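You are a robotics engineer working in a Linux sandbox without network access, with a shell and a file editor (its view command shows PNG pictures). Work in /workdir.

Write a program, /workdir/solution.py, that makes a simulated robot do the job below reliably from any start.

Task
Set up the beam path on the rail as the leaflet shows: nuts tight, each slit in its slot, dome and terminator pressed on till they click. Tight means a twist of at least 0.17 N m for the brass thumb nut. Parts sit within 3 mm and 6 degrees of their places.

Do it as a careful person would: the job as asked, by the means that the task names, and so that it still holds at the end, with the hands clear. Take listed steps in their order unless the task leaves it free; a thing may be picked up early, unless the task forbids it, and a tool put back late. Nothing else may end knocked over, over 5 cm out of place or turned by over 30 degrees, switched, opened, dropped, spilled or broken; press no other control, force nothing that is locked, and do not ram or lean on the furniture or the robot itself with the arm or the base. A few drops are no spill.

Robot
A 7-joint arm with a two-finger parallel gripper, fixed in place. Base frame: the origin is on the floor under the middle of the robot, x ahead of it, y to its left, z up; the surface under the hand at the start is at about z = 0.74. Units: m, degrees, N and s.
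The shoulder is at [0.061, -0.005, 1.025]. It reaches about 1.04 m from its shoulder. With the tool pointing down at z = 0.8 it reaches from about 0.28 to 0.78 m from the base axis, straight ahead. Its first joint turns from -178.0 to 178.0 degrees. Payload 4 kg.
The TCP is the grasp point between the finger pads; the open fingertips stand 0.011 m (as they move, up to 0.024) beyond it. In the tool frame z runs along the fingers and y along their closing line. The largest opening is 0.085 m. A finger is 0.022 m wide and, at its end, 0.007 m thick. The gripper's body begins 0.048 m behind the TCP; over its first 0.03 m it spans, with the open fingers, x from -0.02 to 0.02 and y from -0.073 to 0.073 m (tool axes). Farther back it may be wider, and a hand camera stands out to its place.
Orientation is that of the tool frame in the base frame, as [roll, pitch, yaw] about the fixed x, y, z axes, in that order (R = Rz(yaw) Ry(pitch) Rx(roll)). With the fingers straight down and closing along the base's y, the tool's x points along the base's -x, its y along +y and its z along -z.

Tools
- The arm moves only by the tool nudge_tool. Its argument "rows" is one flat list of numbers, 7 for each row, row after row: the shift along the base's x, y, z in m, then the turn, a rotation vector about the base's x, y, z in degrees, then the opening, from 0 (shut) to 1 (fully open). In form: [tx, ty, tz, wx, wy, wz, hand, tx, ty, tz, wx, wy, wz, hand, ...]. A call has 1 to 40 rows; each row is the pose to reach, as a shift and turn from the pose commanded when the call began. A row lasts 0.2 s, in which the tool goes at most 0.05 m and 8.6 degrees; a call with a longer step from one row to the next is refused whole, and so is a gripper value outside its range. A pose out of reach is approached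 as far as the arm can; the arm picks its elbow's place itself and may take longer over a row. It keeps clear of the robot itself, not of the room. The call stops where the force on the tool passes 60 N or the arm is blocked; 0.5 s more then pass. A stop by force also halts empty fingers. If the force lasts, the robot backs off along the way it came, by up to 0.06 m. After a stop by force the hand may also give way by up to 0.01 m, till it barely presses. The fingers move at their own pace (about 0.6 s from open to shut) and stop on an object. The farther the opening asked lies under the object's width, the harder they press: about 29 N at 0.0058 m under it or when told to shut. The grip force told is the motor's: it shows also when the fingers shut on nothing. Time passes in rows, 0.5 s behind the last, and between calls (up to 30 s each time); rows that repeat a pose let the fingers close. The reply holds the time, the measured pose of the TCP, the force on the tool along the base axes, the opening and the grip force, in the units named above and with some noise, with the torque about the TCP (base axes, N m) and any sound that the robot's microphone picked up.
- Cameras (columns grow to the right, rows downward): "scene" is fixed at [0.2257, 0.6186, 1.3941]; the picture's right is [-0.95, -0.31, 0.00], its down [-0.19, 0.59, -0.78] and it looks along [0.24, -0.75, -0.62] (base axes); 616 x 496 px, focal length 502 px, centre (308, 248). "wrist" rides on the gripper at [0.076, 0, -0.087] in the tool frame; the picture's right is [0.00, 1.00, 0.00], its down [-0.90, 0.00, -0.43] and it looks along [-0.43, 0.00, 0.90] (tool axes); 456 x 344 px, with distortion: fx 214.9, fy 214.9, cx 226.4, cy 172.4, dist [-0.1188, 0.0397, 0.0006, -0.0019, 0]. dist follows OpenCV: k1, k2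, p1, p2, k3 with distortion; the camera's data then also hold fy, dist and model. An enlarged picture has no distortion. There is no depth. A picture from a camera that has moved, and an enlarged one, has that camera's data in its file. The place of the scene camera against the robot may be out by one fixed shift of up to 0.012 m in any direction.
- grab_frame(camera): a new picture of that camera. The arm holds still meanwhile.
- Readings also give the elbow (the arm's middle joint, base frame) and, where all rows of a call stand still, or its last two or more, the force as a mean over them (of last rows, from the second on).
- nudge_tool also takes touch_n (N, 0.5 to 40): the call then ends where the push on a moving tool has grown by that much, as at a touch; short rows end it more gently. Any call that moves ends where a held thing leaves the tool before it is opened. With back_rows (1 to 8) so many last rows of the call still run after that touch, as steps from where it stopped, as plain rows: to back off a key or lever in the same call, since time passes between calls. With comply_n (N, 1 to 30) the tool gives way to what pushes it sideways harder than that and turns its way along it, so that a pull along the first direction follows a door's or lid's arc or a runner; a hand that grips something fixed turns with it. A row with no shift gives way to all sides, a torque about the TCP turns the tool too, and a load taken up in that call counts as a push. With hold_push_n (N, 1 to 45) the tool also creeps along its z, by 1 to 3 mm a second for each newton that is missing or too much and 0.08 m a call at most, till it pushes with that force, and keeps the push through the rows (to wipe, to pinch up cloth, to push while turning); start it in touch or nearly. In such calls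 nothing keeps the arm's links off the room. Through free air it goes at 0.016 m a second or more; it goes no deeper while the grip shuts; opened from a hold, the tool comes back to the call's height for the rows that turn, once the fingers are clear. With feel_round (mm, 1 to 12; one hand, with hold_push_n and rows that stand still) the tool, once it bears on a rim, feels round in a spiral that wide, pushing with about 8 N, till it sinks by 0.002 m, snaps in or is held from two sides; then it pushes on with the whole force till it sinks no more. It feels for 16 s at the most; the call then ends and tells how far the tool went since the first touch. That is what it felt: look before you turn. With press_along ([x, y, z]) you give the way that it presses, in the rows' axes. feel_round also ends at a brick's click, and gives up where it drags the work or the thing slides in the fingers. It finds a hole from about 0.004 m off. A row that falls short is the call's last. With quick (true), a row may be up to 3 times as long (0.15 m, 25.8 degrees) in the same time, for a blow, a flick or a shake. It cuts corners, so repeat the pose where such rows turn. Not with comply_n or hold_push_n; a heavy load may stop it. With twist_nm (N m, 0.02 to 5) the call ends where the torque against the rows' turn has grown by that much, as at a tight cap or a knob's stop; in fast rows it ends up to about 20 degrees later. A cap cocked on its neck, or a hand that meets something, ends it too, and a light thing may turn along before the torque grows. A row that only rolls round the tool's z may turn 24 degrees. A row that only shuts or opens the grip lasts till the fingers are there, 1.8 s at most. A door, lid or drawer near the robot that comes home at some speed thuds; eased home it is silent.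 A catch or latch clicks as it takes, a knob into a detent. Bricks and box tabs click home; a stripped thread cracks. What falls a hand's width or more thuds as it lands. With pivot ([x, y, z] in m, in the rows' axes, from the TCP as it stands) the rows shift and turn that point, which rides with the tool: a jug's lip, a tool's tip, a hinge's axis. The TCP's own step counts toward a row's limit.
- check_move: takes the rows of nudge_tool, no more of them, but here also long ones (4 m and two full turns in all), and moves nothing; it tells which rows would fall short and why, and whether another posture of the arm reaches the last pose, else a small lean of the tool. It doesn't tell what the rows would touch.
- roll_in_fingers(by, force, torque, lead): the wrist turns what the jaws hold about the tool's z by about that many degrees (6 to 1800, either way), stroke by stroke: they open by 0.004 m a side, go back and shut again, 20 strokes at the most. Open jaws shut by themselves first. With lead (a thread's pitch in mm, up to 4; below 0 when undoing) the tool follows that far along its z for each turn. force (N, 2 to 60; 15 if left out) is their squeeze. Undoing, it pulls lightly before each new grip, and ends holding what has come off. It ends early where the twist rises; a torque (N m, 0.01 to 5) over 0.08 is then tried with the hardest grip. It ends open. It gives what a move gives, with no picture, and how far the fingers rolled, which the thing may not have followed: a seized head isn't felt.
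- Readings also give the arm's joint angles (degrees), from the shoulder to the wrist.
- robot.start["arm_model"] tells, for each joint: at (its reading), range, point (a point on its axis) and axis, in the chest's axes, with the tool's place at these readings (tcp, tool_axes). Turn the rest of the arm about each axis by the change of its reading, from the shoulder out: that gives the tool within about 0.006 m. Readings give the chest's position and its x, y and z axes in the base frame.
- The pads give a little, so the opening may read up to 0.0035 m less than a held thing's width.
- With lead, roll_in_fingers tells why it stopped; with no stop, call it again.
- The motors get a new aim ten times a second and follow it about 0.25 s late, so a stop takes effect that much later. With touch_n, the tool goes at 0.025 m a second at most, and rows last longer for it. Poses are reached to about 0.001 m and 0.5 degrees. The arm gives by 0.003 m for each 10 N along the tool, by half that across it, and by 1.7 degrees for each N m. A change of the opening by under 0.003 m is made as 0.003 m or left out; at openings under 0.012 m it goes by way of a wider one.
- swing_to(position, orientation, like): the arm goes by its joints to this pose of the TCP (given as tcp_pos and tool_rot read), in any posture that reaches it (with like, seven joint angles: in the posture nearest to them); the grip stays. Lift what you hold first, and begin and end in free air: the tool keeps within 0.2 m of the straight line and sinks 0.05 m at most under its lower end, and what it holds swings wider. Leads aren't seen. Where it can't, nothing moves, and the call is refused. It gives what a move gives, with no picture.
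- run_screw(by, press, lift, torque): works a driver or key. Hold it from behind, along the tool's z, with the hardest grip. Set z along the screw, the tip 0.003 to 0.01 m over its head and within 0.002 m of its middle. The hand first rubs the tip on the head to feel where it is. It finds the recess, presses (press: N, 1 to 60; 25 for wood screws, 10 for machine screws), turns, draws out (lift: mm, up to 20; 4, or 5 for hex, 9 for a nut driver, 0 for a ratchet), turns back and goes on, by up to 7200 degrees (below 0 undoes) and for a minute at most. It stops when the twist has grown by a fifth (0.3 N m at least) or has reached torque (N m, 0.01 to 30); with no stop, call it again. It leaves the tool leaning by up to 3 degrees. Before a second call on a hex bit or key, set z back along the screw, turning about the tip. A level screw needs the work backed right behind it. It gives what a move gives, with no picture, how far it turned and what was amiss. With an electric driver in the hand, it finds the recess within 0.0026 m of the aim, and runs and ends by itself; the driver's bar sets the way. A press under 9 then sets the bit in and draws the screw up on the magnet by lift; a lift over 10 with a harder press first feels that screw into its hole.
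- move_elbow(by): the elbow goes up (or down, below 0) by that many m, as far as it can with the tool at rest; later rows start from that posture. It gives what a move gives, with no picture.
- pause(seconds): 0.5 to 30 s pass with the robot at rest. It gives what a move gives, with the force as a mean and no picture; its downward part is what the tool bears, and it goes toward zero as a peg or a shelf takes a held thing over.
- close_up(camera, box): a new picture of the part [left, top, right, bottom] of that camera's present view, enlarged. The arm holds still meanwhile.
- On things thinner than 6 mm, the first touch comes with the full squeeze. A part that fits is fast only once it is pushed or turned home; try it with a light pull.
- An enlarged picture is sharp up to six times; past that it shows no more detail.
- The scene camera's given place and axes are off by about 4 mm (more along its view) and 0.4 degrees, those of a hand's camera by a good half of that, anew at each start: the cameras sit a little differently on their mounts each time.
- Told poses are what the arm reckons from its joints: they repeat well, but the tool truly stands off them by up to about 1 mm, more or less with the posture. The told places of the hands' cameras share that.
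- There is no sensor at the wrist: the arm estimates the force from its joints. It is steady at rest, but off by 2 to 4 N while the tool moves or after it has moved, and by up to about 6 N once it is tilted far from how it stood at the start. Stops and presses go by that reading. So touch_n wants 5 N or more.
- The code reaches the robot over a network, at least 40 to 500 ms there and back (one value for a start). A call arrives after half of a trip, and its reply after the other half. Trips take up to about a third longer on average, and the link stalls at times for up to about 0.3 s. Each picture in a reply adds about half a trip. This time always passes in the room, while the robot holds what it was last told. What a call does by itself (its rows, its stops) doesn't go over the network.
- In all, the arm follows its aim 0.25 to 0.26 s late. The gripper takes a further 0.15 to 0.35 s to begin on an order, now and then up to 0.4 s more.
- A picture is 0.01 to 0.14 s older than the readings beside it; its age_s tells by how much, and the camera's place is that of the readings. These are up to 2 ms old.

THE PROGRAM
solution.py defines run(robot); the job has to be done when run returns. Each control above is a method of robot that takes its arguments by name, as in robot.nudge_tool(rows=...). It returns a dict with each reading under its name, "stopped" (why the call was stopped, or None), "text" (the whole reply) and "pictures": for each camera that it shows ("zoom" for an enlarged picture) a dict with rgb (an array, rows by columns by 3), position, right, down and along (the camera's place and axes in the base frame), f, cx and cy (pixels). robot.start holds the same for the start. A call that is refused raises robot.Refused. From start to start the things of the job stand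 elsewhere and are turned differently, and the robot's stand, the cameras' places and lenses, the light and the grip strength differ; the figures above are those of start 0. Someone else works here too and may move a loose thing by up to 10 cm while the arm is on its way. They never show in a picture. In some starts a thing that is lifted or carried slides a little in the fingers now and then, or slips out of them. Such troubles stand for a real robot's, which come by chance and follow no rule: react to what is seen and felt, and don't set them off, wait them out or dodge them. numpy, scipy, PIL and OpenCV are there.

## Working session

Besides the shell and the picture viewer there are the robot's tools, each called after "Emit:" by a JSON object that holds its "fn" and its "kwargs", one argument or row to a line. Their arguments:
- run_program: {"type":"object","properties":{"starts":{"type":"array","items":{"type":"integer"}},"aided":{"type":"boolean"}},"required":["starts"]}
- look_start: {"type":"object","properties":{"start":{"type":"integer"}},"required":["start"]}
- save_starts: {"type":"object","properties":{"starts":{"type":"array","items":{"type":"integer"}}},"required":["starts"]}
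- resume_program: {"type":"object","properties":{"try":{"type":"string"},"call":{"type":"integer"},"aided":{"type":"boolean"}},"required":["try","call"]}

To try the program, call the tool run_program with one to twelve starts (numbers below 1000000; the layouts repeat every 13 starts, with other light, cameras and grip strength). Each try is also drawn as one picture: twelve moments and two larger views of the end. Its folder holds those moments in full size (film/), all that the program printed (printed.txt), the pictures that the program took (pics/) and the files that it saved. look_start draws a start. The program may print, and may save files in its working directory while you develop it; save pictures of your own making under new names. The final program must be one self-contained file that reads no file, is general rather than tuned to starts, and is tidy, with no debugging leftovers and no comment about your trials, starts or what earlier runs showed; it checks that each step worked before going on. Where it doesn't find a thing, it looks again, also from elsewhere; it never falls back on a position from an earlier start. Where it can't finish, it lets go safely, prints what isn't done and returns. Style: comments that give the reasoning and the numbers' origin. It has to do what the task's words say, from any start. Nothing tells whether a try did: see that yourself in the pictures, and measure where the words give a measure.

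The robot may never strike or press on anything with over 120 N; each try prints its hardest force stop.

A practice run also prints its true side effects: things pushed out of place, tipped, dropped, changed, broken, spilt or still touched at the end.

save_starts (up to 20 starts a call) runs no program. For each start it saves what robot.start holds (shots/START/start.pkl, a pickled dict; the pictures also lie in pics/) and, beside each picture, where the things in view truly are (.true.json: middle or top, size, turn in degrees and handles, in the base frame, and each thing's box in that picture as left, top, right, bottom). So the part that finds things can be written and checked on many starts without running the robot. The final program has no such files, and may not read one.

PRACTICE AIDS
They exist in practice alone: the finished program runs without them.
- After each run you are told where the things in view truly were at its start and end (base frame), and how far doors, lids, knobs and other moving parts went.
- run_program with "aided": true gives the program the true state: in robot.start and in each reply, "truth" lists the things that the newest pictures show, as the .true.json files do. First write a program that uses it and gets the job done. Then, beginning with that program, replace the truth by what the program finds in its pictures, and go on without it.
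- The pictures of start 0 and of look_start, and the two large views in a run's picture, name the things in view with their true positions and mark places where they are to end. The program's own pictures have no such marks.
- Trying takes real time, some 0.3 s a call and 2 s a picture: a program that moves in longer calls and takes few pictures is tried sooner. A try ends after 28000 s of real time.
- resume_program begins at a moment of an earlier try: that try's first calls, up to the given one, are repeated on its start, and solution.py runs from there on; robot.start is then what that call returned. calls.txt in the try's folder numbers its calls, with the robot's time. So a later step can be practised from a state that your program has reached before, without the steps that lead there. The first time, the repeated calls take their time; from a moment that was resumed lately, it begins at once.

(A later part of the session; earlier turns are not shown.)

```bash
cd /workdir; wc -l dev/src/*; cat dev/src/f_world.py
```

```text
   331 dev/src/a_geom.py
   141 dev/src/b_models.py
   354 dev/src/c_view.py
   375 dev/src/d_find.py
   285 dev/src/e_arm.py
   305 dev/src/f_world.py
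   192 dev/src/g_plan.py
   457 dev/src/h_job.py
  2440 total

# ------------------------------------------------------------------ the wrist camera

class Eyes:
    """Takes pictures with the wrist camera, and finds places to take them from."""

    def __init__(self, arm):
        self.arm, self.mount = arm, Mount(2.3 * MM, 0.25)
        self.lens = arm.robot.start["pictures"]["wrist"]
        self.in_tool = inverse(arm.tool) @ camera_pose(self.lens)
        self.size = np.array(self.lens["rgb"].shape[1::-1])
        self.station, self.shift = arm.tool, np.zeros(3)

    def _view(self, picture):
        if max(apart(self.station, self.arm.tool)) > 0.5 or apart(self.station, self.arm.tool)[0] > 0.002:
            self.station, self.shift = self.arm.tool, np.zeros(3)
        return View(picture, self.mount, [hand_at(self.arm.tool, self.arm.opening, True)], self.shift)

    def wide(self):
        return self._view(self.arm.call("grab_frame", camera="wrist")["pictures"]["wrist"])

    def close(self, point, width, across=0.0, down=0.0):
        """An enlarged picture that is some metres wide at a point, shifted by across and down (m) from it."""
        q = apply(inverse(self.arm.tool @ self.in_tool @ self.mount.error), point) + [across, down, 0]
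        xy = q[:2] / max(q[2], 0.05)
        middle = xy / (1 + 0.11 * min(xy @ xy, 1)) * self.lens["f"] + [self.lens["cx"], self.lens["cy"]]    # barrel lens
        half = self.size / 2 * np.clip(width / np.linalg.norm(q) * self.lens["f"] / self.size[0], 1 / 6, 0.95)
        middle = np.clip(middle, half, self.size - half)
        box = np.r_[middle - half, middle + half].round(1).tolist()
        return self._view(self.arm.call("close_up", camera="wrist", box=box)["pictures"]["zoom"])

    def stations(self, point, distance, count, room, blinds):
        """Tool poses from which the camera sees a point steeply, clear of the fingers, and from different sides."""
        aim = self.in_tool[:3, :3] @ unit(np.array([0, -0.2, 1]))
        leans = [np.zeros(3)] + [turn(UP, a) @ [np.radians(t), 0, 0] for t in (14, 28) for a in range(0, 360, 45)]
        R = np.array([leaning(lean, yaw) for lean in leans for yaw in range(0, 360, 20)])
        tools = np.array([pose(point - r @ (self.in_tool[:3, 3] + distance * aim), r) for r in R])
        rays = R @ aim
        cost = strain(tools) + ((angle_between(rays, -UP) - 28) / 8) ** 2 + (angle_between(R[:, :, 2], -UP) / 30) ** 2
        chosen, crowding = [], angle_between(R[:, :, 0], self.arm.tool[:3, 0]) / 120
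        while len(chosen) < count and np.isfinite(cost.min()):
            k = np.argmin(cost + crowding)
            cost[k] = np.inf
            if (room.gap(hand_at(tools[k], WIDE_OPEN), 0.03) >= 0.03
                    and not hidden_by(blinds, point[None] + 0.015 * UP, apply(tools[k], self.in_tool[:3, 3]))[0]):
                crowding = crowding * bool(chosen) + (np.maximum(48 - angle_between(rays, rays[k]), 0) / 10) ** 2
                chosen.append(tools[k])
        return sorted(chosen, key=lambda tool: abs(wrist_roll(posture(tool)[0]) - self.arm.joints[6]))


def table_colour(views):
    """The colour of the commonest pale, even surface at the bench's height within the arm's reach."""
    ground = np.array([turn(UP, a) @ [r, 0, TABLE] for r in np.arange(0.35, 0.8, 0.02) for a in range(0, 360, 2)])
    colours = []
    for view in views:
        pixels = view.project(ground)
        pixels = pixels[view.inside(pixels, 30) & ~hidden_by(view.hand, ground, view.eye)]
        change = np.hypot(*(np.abs(sample(g, pixels)).mean(1) for g in view.gradient))
        colours.append(sample(cv2.blur(view.rgb, (3, 3)), pixels)[change < 2.5])
    colours = np.vstack(colours).astype(float)
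    colour = np.median(colours[colours.sum(1) > 0.72 * np.percentile(colours.sum(1), 95)], 0)     # the floor is about half as bright
    for _ in range(3):
        colour = np.median(colours[np.abs(colours / colour - 1).max(1) < 0.12], 0)
    return colour


# ------------------------------------------------------------------ what lies where

# In the order in which they are looked for: what is found first can't be mistaken for what follows.
LARGE = {"teal": 1, "silver": 1, "detector": 1, "stage": 1, "screen": 1}
SMALL = {"red": 1, "blue": 1, "green": 1, "purple": 1, "orange": 2, "powder": 1, "dome": 1, "yellow": 1, "nut": 4,
         "terminator": 1, "white": 1}
# Likeness: a right pose scores over 0.43 from close by; a right part in a wrong pose, 0.2 to 0.4.
SURE, POSSIBLE = 0.43, 0.22


class Bench:
    """What is known of the things on the bench, and the ways to look at them."""

    def __init__(self, arm):
        self.arm, self.eyes = arm, Eyes(arm)
        self.rail = self.tray = self.mat = self.bare_table = None
        self.furniture, self.loose, self.mounted, self.last_seen = [], [], [], {}
        self.failed_grasps, self.phantoms = [], []      # tool poses; parts that were seen but not felt

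    def things(self, *but):
        return [t for t in [self.rail, self.tray, self.mat] + self.mounted + self.loose if t not in but]

    def room(self, *but):
        return Room(self.things(*but) + self.furniture)

    def missing(self, kind):
        held = [self.arm.held] if self.arm.held else []
        return {**LARGE, **SMALL}[kind] - sum(t.name == kind for t in self.loose + self.mounted + held)

    def forget(self, thing):
        self.last_seen[thing.name] = thing
        for group in (self.loose, self.mounted):
            if thing in group:
                group.remove(thing)

    def last_poses(self, kind):
        return [self.last_seen[kind].T] if kind in self.last_seen else []

    def overview(self):
        """Sweep the camera high over the bench and find the large things; if one is missed, sweep back between the first stops."""
        def lookout(azimuth):
            """Leaning out by 36 degrees, the picture runs from the robot's foot to the leaflet's top."""
            place = apply(flat_pose(*SHOULDER[:2], 0, np.clip(azimuth, -60, 60)), (0.44, 0, 1.22))
            return pose(place, turn(UP, azimuth) @ leaning((0, -np.radians(36), 0), 180))

        arm, views = self.arm, []
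        arm.line(shifted(arm.tool, max(1.15 - arm.tool[2, 3], 0) * UP))
        arm.swing(sorted(map(lookout, range(-60, 61, 15)), key=lambda goal: apart(goal, arm.tool)[0]))
        for widest in (90, 105):
            for azimuth in np.arange(widest, -widest - 1, -30) * math.copysign(1, arm.tool[1, 3]):
                arm.line(lookout(azimuth), 0.04)
                arm.raise_elbow()
                views.append(self.eyes.wide())
            self.eyes.mount.table_colour = table_colour(views)
            maps, found = Maps(views, (-0.6, -1.05), (1.1, 1.05), 6 * MM), []
            for kind in ("rail", "tray", "mat", "leaflet"):
                found.append(find_upright(kind, maps, views, [TABLE + RAIL_HEIGHT * MM * (kind == "rail")], found)[0])
            log("overview", [(t.name, round(t.likeness, 2), t.T[:2, 3], round(heading(t.T[:3, 0]))) for t in found])  # dev
            if min(t.likeness for t in found) > POSSIBLE:
                self.rail, self.tray, self.mat, leaflet = found
                self.furniture = [Thing("easel", SHAPES["easel"], leaflet.T)]
                self.furniture += [Thing(kind, SHAPES[kind], self.tray.T) for kind in ("cart", "basket")]
                bare = ndimage.distance_transform_edt(ndimage.median_filter(maps.get("table", 0), 3) > 55) * maps.step
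                self.bare_table = np.stack(np.broadcast_arrays(maps.xs, maps.ys[:, None], TABLE, bare), -1)[::3, ::3].reshape(-1, 4)
                return views
        raise Trouble("the rail, the two trays and the leaflet were not all found")

    def survey(self):
        """Find everything, and how the camera truly sits on the hand."""
        views = self.overview()
        places = sorted([(self.tray.centre, 0.22), (self.mat.centre, 0.17)], key=lambda p: np.linalg.norm(p[0] - self.arm.tool[:3, 3]))
        scans = [self.scan(*place) for place in places]
        views += scans[0] + scans[1]
        # Known to lie flat on the bench, these three fix the camera's height as well.
        for reaches in ((5, 4, 3, 2), (1.4, 1, 0.7, 0.5)):
            fit([Tether(t, (8, 8, 0.05), (0.03, 0.03, 2)) for t in self.things()], views, reaches, mounts=[self.eyes.mount])
        log("mount", mm(self.eyes.mount.error[:3, 3]), np.degrees(to_twist(self.eyes.mount.error)[3:]))  # dev
        for (centre, half), scan in sorted(zip(places, scans), key=lambda pair: pair[0][1]):
            self.take_stock(scan, centre, half + 0.05, SMALL if half > 0.2 else LARGE)
        for thing in list(self.loose):
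            if thing in self.loose and thing.likeness < SURE and thing.name in SMALL:
                self.inspect(thing)

    def scan(self, centre, half, points=()):
        """Enlarged pictures of a square of the bench, or only of some points in it, from three sides."""
        def tiles(size):                    # 35 mm of overlap: every part shows whole, or nearly, in one
            count = math.ceil((2 * half - 0.035) / (size - 0.035))
            return (np.arange(count) - (count - 1) / 2) * min(size - 0.035, 2 * half / count)

        width, views, room = min(0.24, 3 * half), [], self.room()
        for tool in self.eyes.stations(centre, 0.36 if half > 0.08 else 0.26, 3, room, self.furniture + [self.rail]):
            try:
                self.arm.travel(tool, room, WIDE_OPEN)
            except Trouble:
                log("no way to a station")  # dev
                continue
            views += ([self.eyes.close(point, 0.2) for point in points]
                      or [self.eyes.close(centre, width, across, down) for across in tiles(width) for down in tiles(0.754 * width)])
        if len(by_station(views)) < 2:
            raise Trouble("a place on the bench can't be seen from two sides")
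        return views

    def confirm(self, thing, views, give=(1.5, 1.5, 0.4)):
        """Refit a thing that should still rest where it was, and tell whether it does."""
        trial, others = thing.at(thing.T), neighbours_of(thing, self.things())
        refit(Tether(trial, give if len(views) == 1 else 1.5, (1.5, 1.5, 3)), views, others)
        score = likeness(trial, views, others)
        log("confirm", thing.name, "was", thing.likeness, "now", score, "moved", mm(trial.centre - thing.centre), apart(trial.T, thing.T)[1])  # dev
        snap("confirm %s %.2f" % (thing.name, score), views[0], [trial], others)  # dev
        if score > 0.75 * min(thing.likeness, SURE):
            thing.T = trial.T
            return True
        return False

    def take_stock(self, views, centre, half, kinds):
        """Check the parts known to lie in a scanned square, and look in it for the missing ones."""
        def shown(thing):
            return [v for v in closest_views(views, thing.centre, thing.shape.radius) if v.shows(thing.centre, 0.01)]

        def unclaimed(thing, rivals):
            return all(np.linalg.norm(thing.centre - t.centre) > (0.011 if t.name == thing.name else 0.005)
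                       for t in self.loose + self.mounted + rivals)

        @functools.cache
        def by_outline(kind):
            return [find_by_outline(kind, maps, views, self.things())]

        def candidates(kind):
            if kind in LARGE:
                return by_outline(kind)
            found, sure, spare = [], [], 5 if kind in ("white", "terminator") else 2        # their colours are common ones
            for spot in itertools.islice(votes.peaks(MARK.get(kind, kind), self.things() + self.furniture[:1]), 14):
                if len(sure) == self.missing(kind) or len(found) - len(sure) > spare:
                    break
                if all(t.distance(spot[None])[0] > 0.006 for t in sure + self.things() if t.name == kind):
                    thing = best_pose(kind, spot, views, self.things() + sure, self.last_poses(kind))
                    found += [thing] * unclaimed(thing, sure)
                    sure = [t for t in found if t.likeness > SURE + 0.05]
            return found

        def accept(found, least):
            log("  candidates", [(t.name, round(t.likeness, 2)) for t in found]) if found else None  # dev
            for thing in sorted(found, key=lambda t: -t.likeness):
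                thing.likeness = likeness(thing, closest_views(views, thing.centre, 0.03), self.things())
                if self.missing(thing.name) and thing.likeness > least and unclaimed(thing, self.phantoms * (thing.likeness < SURE)):
                    self.loose.append(thing)
                    new.append(thing)

        for thing in list(self.loose):
            if len(shown(thing)) >= 2 and not self.confirm(thing, shown(thing)):
                self.forget(thing)
        low, high = np.r_[centre[:2] - half, TABLE + 0.003], np.r_[centre[:2] + half, TABLE + 0.11]
        maps, votes, new = Maps(views, low, high, 2.5 * MM), Votes(views, low, high), []
        # What is sure comes first. It then masks its own colours and excuses what it hides, and the rest compete.
        for kind in filter(self.missing, kinds):
            accept(candidates(kind), SURE + 0.05)
        for kind in filter(self.missing, kinds):        # its colour may be turned away, or lost against what it lies on
            accept(by_outline(kind), SURE + 0.05)
        accept([thing for kind in filter(self.missing, kinds) for thing in candidates(kind)], POSSIBLE)
        for thing in new:
            near, others = closest_views(views, thing.centre, 0.03) or views, neighbours_of(thing, self.things())
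            fit([Tether(thing, 1, 3)], near, (0.7, 0.45), others)
            thing.likeness, corners = likeness(thing, near, others), apply(thing.T, thing.shape.corners)
            if sum(any(np.mean(v.inside(v.project(corners), 0) & v.clear[v.cells(v.project(corners))]) > 0.7 for v in group)
                   for group in by_station(views)) < 2:
                thing.likeness = min(thing.likeness, SURE - 0.05)       # what only one side shows may fit by chance
            log("found", thing.name, thing.likeness, thing.centre, "tilt", round(angle_between(thing.T[:3, 2], UP)))  # dev
            snap("found %s %.2f" % (thing.name, thing.likeness), near[0], [thing], self.things())  # dev
        return new

    def inspect(self, thing, anew=True):
        """Look at a part from close by, and work out its pose anew: at once, or if it is not as thought."""
        centre = thing.centre
        views = self.scan(centre, thing.shape.radius + 0.012)
        if anew:
            self.forget(thing)
        self.take_stock(views, centre, thing.shape.radius + 0.03, [thing.name])

    def hunt(self, kind):
        """Look for a missing part: round where it was last seen, then ever farther off, then there once more."""
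        start = self.last_seen.get(kind, self.mat if kind in LARGE else self.tray).centre
        spots = self.bare_table[(self.bare_table[:, 3] > 0.02) & (np.hypot(*self.bare_table[:, :2].T) < 0.85), :3]
        spots, places = np.vstack([start, self.rail.centre, self.tray.centre, self.mat.centre, spots]), []
        while len(spots):
            places.append((spots[np.linalg.norm(spots - start, axis=1).argmin()], 0.15))
            spots = spots[np.linalg.norm((spots - places[-1][0])[:, :2], axis=1) > 0.18]
        places.insert(3, (start, 0.07))
        wanted = self.missing(kind)
        for centre, half in places + places[:1]:
            log("hunt", kind, centre)  # dev
            last, centre = (centre, half) is places[0], np.r_[centre[:2], TABLE + 0.03]
            with contextlib.suppress(Trouble):
                self.inspect_doubtful(self.take_stock(self.scan(centre, half), centre, half + 0.04, {**LARGE, **SMALL}))
            if self.missing(kind) < wanted:
                return
        raise Stuck(f"the {kind} part is nowhere to be seen")

    def free_spots(self, near):
        """Bare places on the bench, well within reach and far from other things: the best first."""
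        spots = self.bare_table[(self.bare_table[:, 3] > 0.045) & (np.abs(np.hypot(*self.bare_table[:, :2].T) - 0.53) < 0.17), :3]
        clear = np.min([t.distance(spots + 0.01 * UP) for t in self.room().things], 0)
        cost = np.maximum(0.1 - clear, 0) / 0.01 + np.linalg.norm(spots - near, axis=1) / 0.1 + np.abs(np.hypot(*spots[:, :2].T) - 0.53) / 0.05
        while len(spots):
            spot = spots[cost.argmin()]
            yield spot
            far = np.linalg.norm(spots - spot, axis=1) > 0.1
            spots, cost = spots[far], cost[far]

    def assembly(self):
        """The rail and all that is mounted on it, as one thing."""
        return Thing("rail", Shape.joined([(t.shape, inverse(self.rail.T) @ t.T) for t in [self.rail] + self.mounted]), self.rail.T)

    def refit_rail(self, views, others=(), give=1.2):
        """Fit the assembly, and tell whether it was within some times the give (mm) of where it should be."""
        whole, others = self.assembly(), self.things(self.rail, *self.mounted) + list(others)
        # It lies flat on the bench; the room in height and tilt is for the arm's told pose, which errs with the posture.
        whole.T = flat_pose(*whole.T[:2, 3], TABLE + RAIL_HEIGHT * MM, heading(whole.T[:3, 0]))
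        refit(Tether(whole, (give, give, 0.5), (0.12, 0.12, give / 3)), views, others, 900, give)
        support, _ = edge_support(whole, views, others, 0.5 * MM)
        log("rail support", support, "moved", mm(whole.centre - apply(self.rail.T, whole.shape.centre)), apart(whole.T, self.rail.T)[1])  # dev
        if support > 0.33:                  # a right fit has 0.5 to 0.95
            self.move_rail(whole.T)
        return support > 0.33

    def find_rail(self):
        """Find the rail again after it was shifted."""
        centre, whole = self.rail.centre, self.assembly()
        views = self.scan(centre, 0.24)
        maps = Maps(views, centre[:2] - 0.2, centre[:2] + 0.2, 4 * MM)
        found = find_upright("rail", maps, views, [self.rail.T[2, 3]], self.loose, model=whole.shape)[0]
        log("find rail", found.likeness, mm(found.centre - whole.centre))  # dev
        if found.likeness > POSSIBLE:
            self.move_rail(found.T)
        self.refit_rail(views)

    def move_rail(self, T):
        change = T @ inverse(self.rail.T)
        for thing in [self.rail] + self.mounted:
            thing.T = change @ thing.T
```

```bash
cd /workdir; cat dev/src/h_job.py
```

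```text
# ------------------------------------------------------------------ the job

CLICKING = ("dome", "terminator")
# A nut seats after 6.1 turns of 1 mm, and the pads then slip on it at about 0.3 N m. The torque that it is
# tested with lies over the 0.17 N m asked for, and under what a weak grip can still pass on.
NUT_WIDTH, NUT_PITCH, NUT_DEGREES, NUT_TORQUE = 24.8, 1.0, 2250, 0.2


class Seat:
    """Where a part belongs: a place (mm) on its host, how far above that it first can touch, and how far
    short of it the part may be let go."""

    def __init__(self, kind, host, place, entry, shorts=(0,)):
        self.kind, self.host, self.T = kind, host, pose(np.multiply(place, MM))
        self.entry, self.shorts = entry * MM, shorts
        self.part, self.fast = None, False      # fast: screwed tight, or clicked home

    def __str__(self):
        return f"the {self.kind} part on the {self.host}"


def seats():
    """The leaflet's steps 2 to 7, in its order."""
    slots = [("silver", x) for x in SLOTS] + [("teal", -x) for x in SLOTS[::-1]]
    colours = "orange", "red", "yellow", "blue", "green", "white", "purple", "orange"
    return ([Seat(kind, "rail", (x, 0, 0), 16.6) for kind, x in STATIONS.items()]
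            + [Seat("nut", kind, (0, STUD_Y, FOOT), 8.6) for kind in STATIONS]
            + [Seat(colour, host, (x, 0, 20.4), 27.6, (0, 3, 6, 10, 14)) for colour, (host, x) in zip(colours, slots)]
            + [Seat("powder", "stage", (0, 0, 24.6), 4.4, (0, 1.5)), Seat("dome", "rail", (LAMP_X, 0, 70.5), 15.5),
               Seat("screen", "stage", (0, SOCKET_Y, 10), 17), Seat("terminator", "detector", (0, 0, 64.5), 5.5)])


class Job:
    def __init__(self, robot):
        self.arm = Arm(robot)
        self.bench, self.seats = Bench(self.arm), seats()
        self.eyes, self.rail_lost = self.bench.eyes, False

    # -- seats

    def host(self, seat):
        """The mounted carrier that a seat lies in, if any. The studs belong to the rail."""
        return next((t for t in self.bench.mounted if t.name == seat.host and seat.kind != "nut"), None)

    def seat_pose(self, seat):
        host = self.host(seat)
        return (host.T if host else self.bench.rail.T @ pose((STATIONS.get(seat.host, 0) * MM, 0, 0))) @ seat.T

    def nearest_pose(self, seat, T):
        """Of the poses in which a part may sit in a seat, the one nearest to T."""
        goal = self.seat_pose(seat)
        if SHAPES[seat.kind].round:
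            return pose(goal[:3, 3], rotation_between(T[:3, 2], goal[:3, 2]) @ T[:3, :3])
        return min(goal @ symmetries(seat.kind), key=lambda other: apart(other, T)[1])

    def sits(self, seat, part, raised=0.0):
        """Whether a part is in its seat, or up to so far above it, within what the task allows."""
        goal = self.nearest_pose(seat, part.T)
        x, y, z = apply(part.T, part.shape.centre) - apply(goal, part.shape.centre)
        log("    sits?", seat.kind, mm([x, y, z]), apart(goal, part.T)[1]) if math.hypot(x, y) < 0.01 else None  # dev
        return part.name == seat.kind and math.hypot(x, y) < 2.6 * MM and abs(z) < 2.6 * MM + raised and apart(goal, part.T)[1] < 6

    def resting_in(self, seat):
        """The loose part that lies in a seat, or on it waiting to be fastened."""
        raised = seat.entry if seat.kind == "nut" else 2 * MM if seat.kind in CLICKING else 0
        return next((t for t in self.bench.loose if t.name == seat.kind and self.sits(seat, t, raised)), None)

    # -- choosing

    def plan_for(self, seat, part, around):
        """How to take a part so that it can go into a seat at once, or None. A nut is turned by the wrist's own axis."""
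        return plan_taking(part, self.seat_pose(seat) @ symmetries(seat.kind), around, seat.shorts, straight=seat.kind == "nut")

    def parking(self, thing):
        """Poses in which a part can be set down on bare bench, and the cost of taking it on from each to its seat."""
        seat = min((s for s in self.seats if s.kind == thing.name), key=lambda s: s.part is not None)
        around, copies, goals, costs = Surroundings(self.bench, thing), symmetries(thing.name), [], []
        for spot in itertools.islice(self.bench.free_spots(thing.centre), 2):
            for part, risk in parked(thing, spot):
                onward = self.plan_for(seat, part, around)
                goals += list(part.T @ copies)
                costs += [risk + (onward.cost if onward else 20)] * len(copies)
        return {"goals": np.array(goals), "shorts": (0, 1.5), "goal_costs": np.array(costs)}

    def choose(self, seat):
        """What to take next for a seat and how, and whether it can go there at once. If not, it is the part
        itself, to be set down for a better grasp, or a neighbour that is in the way."""
        bench = self.bench
        for thing in bench.loose:
            level_roll(thing)
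        parts = [t for t in bench.loose if t.name == seat.kind]
        free = [t for t in parts if not lying_on(t, bench.loose)]
        plans = [(t, self.plan_for(seat, t, Surroundings(bench, t))) for t in free]
        plans = [(thing, plan, True) for thing, plan in plans if plan]
        if plans:
            return min(plans, key=lambda choice: choice[1].cost + 3 * (choice[0].likeness < SURE))
        gaps = {t: min(t.distance(apply(part.T, part.shape.probes)).min() for part in parts) for t in bench.loose if t not in parts}
        neighbours = sorted((t for t in gaps if gaps[t] < 0.025), key=lambda t: (bool(lying_on(t, bench.loose)), gaps[t]))
        parking = functools.cache(self.parking)
        # In a corner the hand may have to come in skewed, and in a heap the fingers may have to nudge a neighbour aside.
        for least, skew in ((1.0, 0), (1.0, 12), (-1.5, 0), (-4.0, 0), (-4.0, 12), (-4.0, 22)):
            for thing in free + neighbours + [t for t in parts if t not in free]:
                around = Surroundings(bench, thing, least)
                plans = [plan_taking(thing, around=around, skew=s, **parking(thing)) for s in {skew, -skew}]
                if any(plans):
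                    return thing, min(filter(None, plans), key=lambda plan: plan.cost), False
        bench.inspect(parts[0])
        raise Trouble(f"there is no way to take the {seat.kind} part")

    # -- taking

    def grasp(self, thing, plan):
        """Look at a part once more from just above, and close the fingers on it."""
        arm, bench, before = self.arm, self.bench, thing.T
        log("take", thing.name, "cost", plan.cost, "lean in part", round(angle_between(plan.grasp[:3, 2], -UP)), "lean", round(angle_between((thing.T @ plan.grasp)[:3, 2], -UP)), "tip", mm(backed(plan.grasp, -fingertip(plan.width) * MM)[:3, 3]), plan.width, plan.opening)  # dev
        bench.failed_grasps.append(thing.T @ plan.grasp)        # till it has proved itself
        arm.travel(backed(thing.T @ plan.grasp, 0.055), bench.room(), plan.opening)
        if not bench.confirm(thing, [self.eyes.close(thing.centre, 3.2 * thing.shape.radius + 0.02)]):
            bench.forget(thing)
            raise Trouble(f"the {thing.name} part is not as it was")
        if np.linalg.norm(thing.centre - thing.at(before).centre) > 3 * MM or apart(before, thing.T)[1] > 7:
            bench.inspect(thing)
            raise Trouble(f"the {thing.name} part has shifted")
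        grasp = thing.T @ plan.grasp
        bench.forget(thing)
        arm.line(backed(grasp, 0.045))
        touched = arm.feel(grasp, step=2 * MM)
        log("  at grasp: touched", touched, mm(arm.tool[:3, 3] - grasp[:3, 3]), apart(arm.tool, grasp)[1], "joints", arm.joints, "force", arm.force)  # dev
        if touched and apart(arm.tool, grasp)[0] > 2 * MM:
            self.back_out(plan.opening, f"the fingers met something on their way to the {thing.name} part")
        held = thing.at(plan.skew @ inverse(arm.tool) @ thing.T)
        arm.fingers(0)
        log("  width", arm.opening, "of", plan.width, "force", arm.force)  # dev
        if not plan.width - 2.5 < arm.opening < plan.width + 1.5:
            bench.phantoms.append(thing)
            self.back_out(max(plan.opening, arm.opening + 6), f"the fingers did not close properly on the {thing.name} part")
        arm.held, arm.grip = held, arm.opening
        held.likeness = self.fit_held()
        bench.failed_grasps.pop()

    def back_out(self, opening, why):
        self.arm.held = None
        self.arm.fingers(opening)
        self.arm.withdraw(-0.055 * self.arm.aim[:3, 2])
        raise Trouble(why)

    def take(self, thing, plan):
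        self.grasp(thing, plan)
        grasp = self.arm.aim
        if self.arm.feel(shifted(grasp, 0.022 * UP), 15, 3 * MM):       # the heaviest part weighs under 5 N
            self.bench.failed_grasps.append(grasp)
            self.bench.phantoms.append(thing)
            self.arm.feel(grasp)
            self.back_out(plan.opening, f"the {thing.name} part is caught")

    def fit_held(self):
        """Measure how the part lies in the fingers; gives the share of its edges that bear this out. The pads square
        it up, but it can slide and swing between them, which shows in the edges that lie level in the picture."""
        arm, stayed, slid = self.arm, self.arm.load, self.arm.load
        view = self.eyes.close(stayed.centre, 2.2 * stayed.shape.radius + 0.02)
        pads, others = backed(arm.tool, -0.016), neighbours_of(stayed, self.bench.things())
        fit([Tether(stayed, (1, 0.8, 1), (1, 1.5, 1.5), pads)], [view], (1.0, 0.6, 0.4), others, most=300)
        refit(Tether(slid, (2, 0.7, 2), (0.8, 5, 1.2), pads), [view], others, 300)
        supports = {load: edge_support(load, [view], others, 0.4 * MM, level_only=True)[0] for load in (stayed, slid)}
        load = slid if supports[slid] > supports[stayed] + 0.07 else stayed        # one picture leaves some play along its rays
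        log("  held", load.name, "support %.2f %.2f" % tuple(supports.values()), "SLID" * (load is slid), "change in tool", mm((load.centre - arm.load.centre) @ arm.tool[:3, :3]), Rotation.from_matrix(arm.tool[:3, :3].T @ load.T[:3, :3] @ arm.held.T[:3, :3].T).as_rotvec(degrees=True).round(1))  # dev
        snap("held %s %.2f" % (load.name, supports[load]), view, [load], others); keep("held", view, arm.tool, arm.held, load, others, arm.opening)  # dev
        arm.held.T = inverse(arm.tool) @ load.T
        return supports[load]

    # -- putting

    def over(self, goal, rise):
        """The tool pose that holds the part so far above a goal."""
        return shifted(goal @ inverse(self.arm.held.T), rise * UP)

    def release(self):
        """From here on the held part counts as lying where it is."""
        part, self.arm.held = self.arm.load, None
        part.likeness = SURE
        self.bench.loose.append(part)
        return part

    def let_go(self, opening):
        part = self.release()
        self.arm.fingers(opening)
        self.arm.withdraw(0.05 * UP)
        return part

    def park(self):
        """Set the held part down on bare bench."""
        arm, bench = self.arm, self.bench
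        plan = plan_putting(arm.held, arm.grip, around=Surroundings(bench, arm.load), **self.parking(arm.load))
        if plan is None:                    # as it is held it rests in no known way, so it may topple
            lowest = min(apply(body.T, body.shape.corners)[:, 2].min() for body in (arm.load, arm.hand))
            plan = Putting(shifted(arm.load.T, next(bench.free_spots(arm.load.centre)) - np.r_[arm.load.centre[:2], lowest]), arm.grip + 10, 0)
        arm.travel(self.over(plan.goal, 0.025), bench.room())
        arm.feel(self.over(plan.goal, plan.short or -2.5 * MM), 6, 1.2 * MM)
        log("  parked at", mm(arm.load.T[:3, 3] - plan.goal[:3, 3]), arm.force)  # dev
        part = self.let_go(plan.opening)
        part.T = plan.goal
        if not bench.confirm(part, [self.eyes.close(part.centre, 3.2 * part.shape.radius + 0.02)]):
            bench.inspect(part)

    def look_at_seat(self, seat, width):
        """Measure the held part and its seat afresh; gives the pose that the part is to take."""
        arm, bench, host = self.arm, self.bench, self.host(seat)
        if self.fit_held() < 0.55 * arm.held.likeness:
            raise Trouble(f"the {seat.kind} part has slid too far in the fingers")
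        view = self.eyes.close((arm.load.T + shifted(self.seat_pose(seat), seat.entry * UP))[:3, 3] / 2, width)
        if not bench.refit_rail([view], [arm.load]):
            self.rail_lost = True
            raise Trouble("the rail is not where it was")
        if host:                            # a carrier has a millimetre of play on its stud and pin
            fit([Tether(host, (0.4, 0.4, 0.1), (0.1, 0.1, 0.4))], [view], (0.7, 0.45), bench.things() + [arm.load])
        snap("over", view, [arm.load, bench.rail] + bench.mounted)  # dev
        return self.nearest_pose(seat, arm.load.T)

    def insert(self, seat):
        """Bring the held part over its seat, line it up by pictures, and lower it till it is in.
        Gives the opening to leave it with."""
        arm, bench = self.arm, self.bench

        def planned():
            plan = plan_putting(arm.held, arm.grip, self.seat_pose(seat) @ symmetries(seat.kind), Surroundings(bench, arm.load), seat.shorts)
            if plan is None:
                raise Trouble(f"the {seat.kind} part can't be put in as it is held")
            return plan

        def lowered():
            """A touch well over the seat is a touch on its rim. A nut only goes on the stud's tip."""
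            touched = arm.feel(self.over(goal, plan.short or -0.007), 8, 1.2 * MM)
            log("  touched", touched, "off seat", mm((arm.load.T - goal)[:3, 3] @ bench.rail.T[:3, :3]), "force", arm.force, arm.heard)  # dev
            return not touched or (arm.load.T - goal)[2, 3] < (0.0105 if seat.kind == "nut" else plan.short + 0.004)

        plan = planned()
        # The first look is from above the tube's lamp, the highest thing on the rail, in case the rail was moved.
        high = self.over(plan.goal, max(bench.rail.T[2, 3] + 0.1 - plan.goal[2, 3], seat.entry + 0.02))
        arm.travel(high if np.isfinite(strain(high, 165)) else self.over(plan.goal, 0.055), bench.room())
        goal = self.look_at_seat(seat, 0.22)
        for _ in range(2):
            arm.line(self.over(goal, seat.entry + 0.008))
            goal = self.look_at_seat(seat, 2.4 * arm.held.shape.radius + 0.06)
            arm.line(self.over(goal, seat.entry + 0.003))
            log("  lined up", mm((arm.load.T - goal)[:3, 3] @ bench.rail.T[:3, :3]), "joints", arm.joints, "force", arm.force)  # dev
            if lowered():
                return plan.opening
            arm.feel_round()
            log("  felt round", arm.text.split("]]")[-1].replace("\n", " ; "))  # dev
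            if lowered():
                return plan.opening
            arm.withdraw((self.over(goal, seat.entry + 0.008) - arm.tool)[2, 3] * UP)
        raise Trouble(f"the {seat.kind} part does not go in")

    # -- fastening

    def screw_down(self, seat):
        """Run the held nut down its stud in strokes, tighten it and leave it. Tells whether it got tight."""
        arm, start = self.arm, self.arm.aim
        seated, room = self.over(self.nearest_pose(seat, arm.load.T), 0), self.bench.room()
        height, opening = max((start - seated)[2, 3], 0), NUT_WIDTH + 7

        def reach(way):
            """How far the hand may roll: next to the detector its knuckles leave some 55 degrees in all."""
            for angle in range(5, 80, 5):
                tool = seated @ flat_pose(0, 0, 0, way * angle)
                if min(room.gap(hand_at(tool, w), MM) for w in (NUT_WIDTH, opening)) < MM or np.isinf(strain(tool, 160)):
                    return way * (angle - 5)
            return way * 75

        def rolled(first, last):
            """Rows of at most 24 degrees from one angle to another, both included, as deep as the nut has got."""
            tool = shifted(start, -min(turned / 360 * NUT_PITCH * MM, height) * UP)
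            return [tool @ flat_pose(0, 0, 0, a) for a in np.linspace(first, last, math.ceil(abs(last - first) / 23.5) + 1)]

        def strokes(first, count):
            """Turn the nut on, open, go back and shut again."""
            forth, back = rolled(first, high), rolled(high, low)
            arm.follow((forth + back[:1] + back + back[-1:]) * count, ([0] * (len(forth) + 1) + [opening] * len(back) + [0]) * count)
            log("  turned", turned, "width", arm.opening, "force", arm.force, arm.stopped)  # dev
            if arm.stopped or abs(arm.opening - NUT_WIDTH) > 2:
                self.bench.forget(nut)
                self.back_out(opening, "the nut did not take the thread")
            return count * max(high - first - 2, 0)         # the pads lose 2 degrees in taking up the load

        low, high = reach(-1), reach(1)
        log("  sector", low, high, "height", mm(height))  # dev
        if high - low < 20:
            raise Trouble("there is no room to turn the nut")
        nut, turned, tight = self.release(), 0, False
        to_go = min(NUT_DEGREES, height / (NUT_PITCH * MM) * 360)
        turned += strokes(0, 1)
        while not tight and turned < to_go + 900:
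            turned += strokes(low, int(np.clip(math.ceil((to_go - turned) / (high - low)), 1, 2 if high - low > 70 else 4)))
            if turned >= to_go:
                # The twist reading wanders as the wrist turns, so only a stop that comes at once counts.
                reply = arm.call("roll_in_fingers", by=20, lead=NUT_PITCH, torque=NUT_TORQUE)
                log("  roll", turned, arm.text.split("]]")[-1].replace("\n", " ; "), heading((inverse(start) @ arm.tool)[:3, 0]))  # dev
                arm.aim, arm.asked = arm.tool, arm.opening
                tight = "torque" in (arm.stopped or "") and reply.get("fingers rolled", 0) < 9
                if not tight:
                    arm.move(leg(arm.aim, rolled(low, low)[0], 0.01, 8, eased=False))
                    arm.fingers(0)
        arm.withdraw(0.05 * UP)
        return nut, tight

    def press_held(self, seat):
        """Press the held part on till it clicks, with no more than the pads can pass on (some 28 N)."""
        for newtons in (16, 24):
            if "snap" not in self.arm.heard:
                self.arm.feel(shifted(self.arm.aim, -0.02 * UP), newtons, 1 * MM)
                log("  pressed", newtons, self.arm.heard, mm((self.arm.load.T - self.seat_pose(seat))[:3, 3]))  # dev
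        return "snap" in self.arm.heard

    def press_on_top(self, part):
        """Press a part home with the shut fingertips, as hard as the stiffest push fits need (45 N)."""
        arm, room = self.arm, self.bench.room(part)
        top = part.centre + (part.shape.high - part.shape.centre)[2] * UP
        tools = np.array([pose(top + fingertip(0) * MM * UP, leaning((0, 0, 0), yaw)) for yaw in range(0, 360, 15)])
        best = cheapest(lambda tool: (0 if room.gap(hand_at(tool, 0), 0.005) >= 0.005 else np.inf, None), tools, strain(tools))
        if best is None:
            raise Trouble(f"the top of the {part.name} part is out of reach")
        arm.travel(backed(tools[best[1]], 0.03), self.bench.room(), 0)
        if not arm.feel(backed(tools[best[1]], -0.008), 6):
            arm.withdraw(0.05 * UP)
            self.bench.forget(part)
            raise Trouble(f"the {part.name} part was not felt")
        for newtons in (30, 45):
            if "snap" not in arm.heard:
                arm.follow([arm.aim] * 12, hold_push_n=newtons)
                log("  pressed on top", newtons, arm.force, arm.heard, arm.stopped)  # dev
        arm.withdraw(0.06 * UP)

    # -- the steps

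    def check(self, seat, part):
        """Look whether a part that was let go sits in its seat; if one picture leaves a doubt, from all sides."""
        bench = self.bench
        part.T = self.nearest_pose(seat, part.T)
        view = self.eyes.close(part.centre, 2.4 * part.shape.radius + 0.06)
        bench.refit_rail([view])
        part.T = goal = self.nearest_pose(seat, part.T)
        if not (bench.confirm(part, [view], (0.7, 0.7, 1.5)) and self.sits(seat, part, -0.6 * MM)):
            part.T = goal
            bench.inspect(part, anew=False)

    def adopt(self, seat):
        """Count the part that sits in a seat as mounted, if it is as fast as it has to be."""
        part = self.resting_in(seat)
        if part and self.sits(seat, part) and (seat.fast or seat.kind not in ("nut",) + CLICKING):
            self.bench.loose.remove(part)
            self.bench.mounted.append(part)
            seat.part = part

    def work_on(self, seat):
        """One go at a seat: it gets the part in, or fastens it, or moves something aside, or finds the part."""
        arm, bench = self.arm, self.bench
        if arm.held:
            self.park()
        if self.rail_lost:
            bench.find_rail()
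            self.rail_lost = False
        parts = [t for t in bench.loose if t.name == seat.kind]
        if not parts:
            return bench.hunt(seat.kind)
        part, arm.heard = self.resting_in(seat), ""
        if part is None:
            thing, plan, direct = self.choose(seat)
            self.take(thing, plan)
            if not direct:
                return self.park()
            opening, seat.fast = self.insert(seat), False
            if seat.kind in CLICKING:
                seat.fast = self.press_held(seat)
            if seat.kind != "nut":
                part = self.let_go(opening)
        elif seat.kind == "nut":
            plan = self.plan_for(seat, part, Surroundings(bench, part))
            if plan is None:
                raise Trouble("the nut on its stud can't be reached")
            self.grasp(part, plan)
        else:
            self.press_on_top(part)
            seat.fast = True
        if seat.kind == "nut":
            part, seat.fast = self.screw_down(seat)
        self.check(seat, part)

    def fill(self, seat):
        for _ in range(14):
            self.adopt(seat)
            if seat.part:
                return
            save_state(self, seat.kind) if not self.arm.held else None  # dev
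            try:
                self.work_on(seat)
            except Trouble as trouble:
                print(f"Trying again: {trouble}.")
                log("TROUBLE", trouble)  # dev
                if isinstance(trouble, Slipped):
                    self.bench.forget(trouble.load)
        self.adopt(seat)
        if seat.part is None:
            raise Stuck(f"{seat} could not be mounted")

    def review(self):
        """Look the whole rail over. What later work has put out of its seat counts as loose again."""
        bench = self.bench
        views = bench.scan(bench.rail.centre, 0.2, [apply(bench.rail.T, (x, -0.015, 0.04)) for x in (-0.14, -0.03, 0.08, 0.17)])
        bench.refit_rail(views)
        for seat in self.seats[len(STATIONS):]:         # the carriers are held by their nuts
            part = seat.part
            if not (bench.confirm(part, closest_views(views, part.centre, part.shape.radius)) and self.sits(seat, part)):
                log("REVIEW doubts", seat)  # dev
                bench.mounted.remove(part)
                bench.loose.append(part)
                seat.part = None
                bench.inspect(part, anew=False)
                self.adopt(seat)

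    def do(self):
        for tries_left in (2, 1, 0):
            try:
                self.bench.survey()
                break
            except Trouble as trouble:
                if not tries_left:
                    raise Stuck(trouble) from None
        for _ in range(3):
            for seat in self.seats:
                self.fill(seat)
            self.review()
            if all(seat.part for seat in self.seats):
                return

    def stand_clear(self):
        """Put down whatever is held, and lift the open hand away."""
        arm = self.arm
        if arm.held:
            self.park()
        arm.withdraw(max(TABLE + 0.22 - arm.tool[2, 3], 0.01) * UP)
        arm.fingers(WIDE_OPEN)


def run(robot):
    job = Job(robot)
    for stage in (job.do, job.stand_clear):
        try:
            stage()
        except (Trouble, Stuck) as reason:
            print(f"Stopped: {reason}.")
    for seat in job.seats:
        if seat.part is None:
            print(f"Not done: {seat}.")
    if all(seat.part for seat in job.seats):
        print("The beam path is set up.")
```

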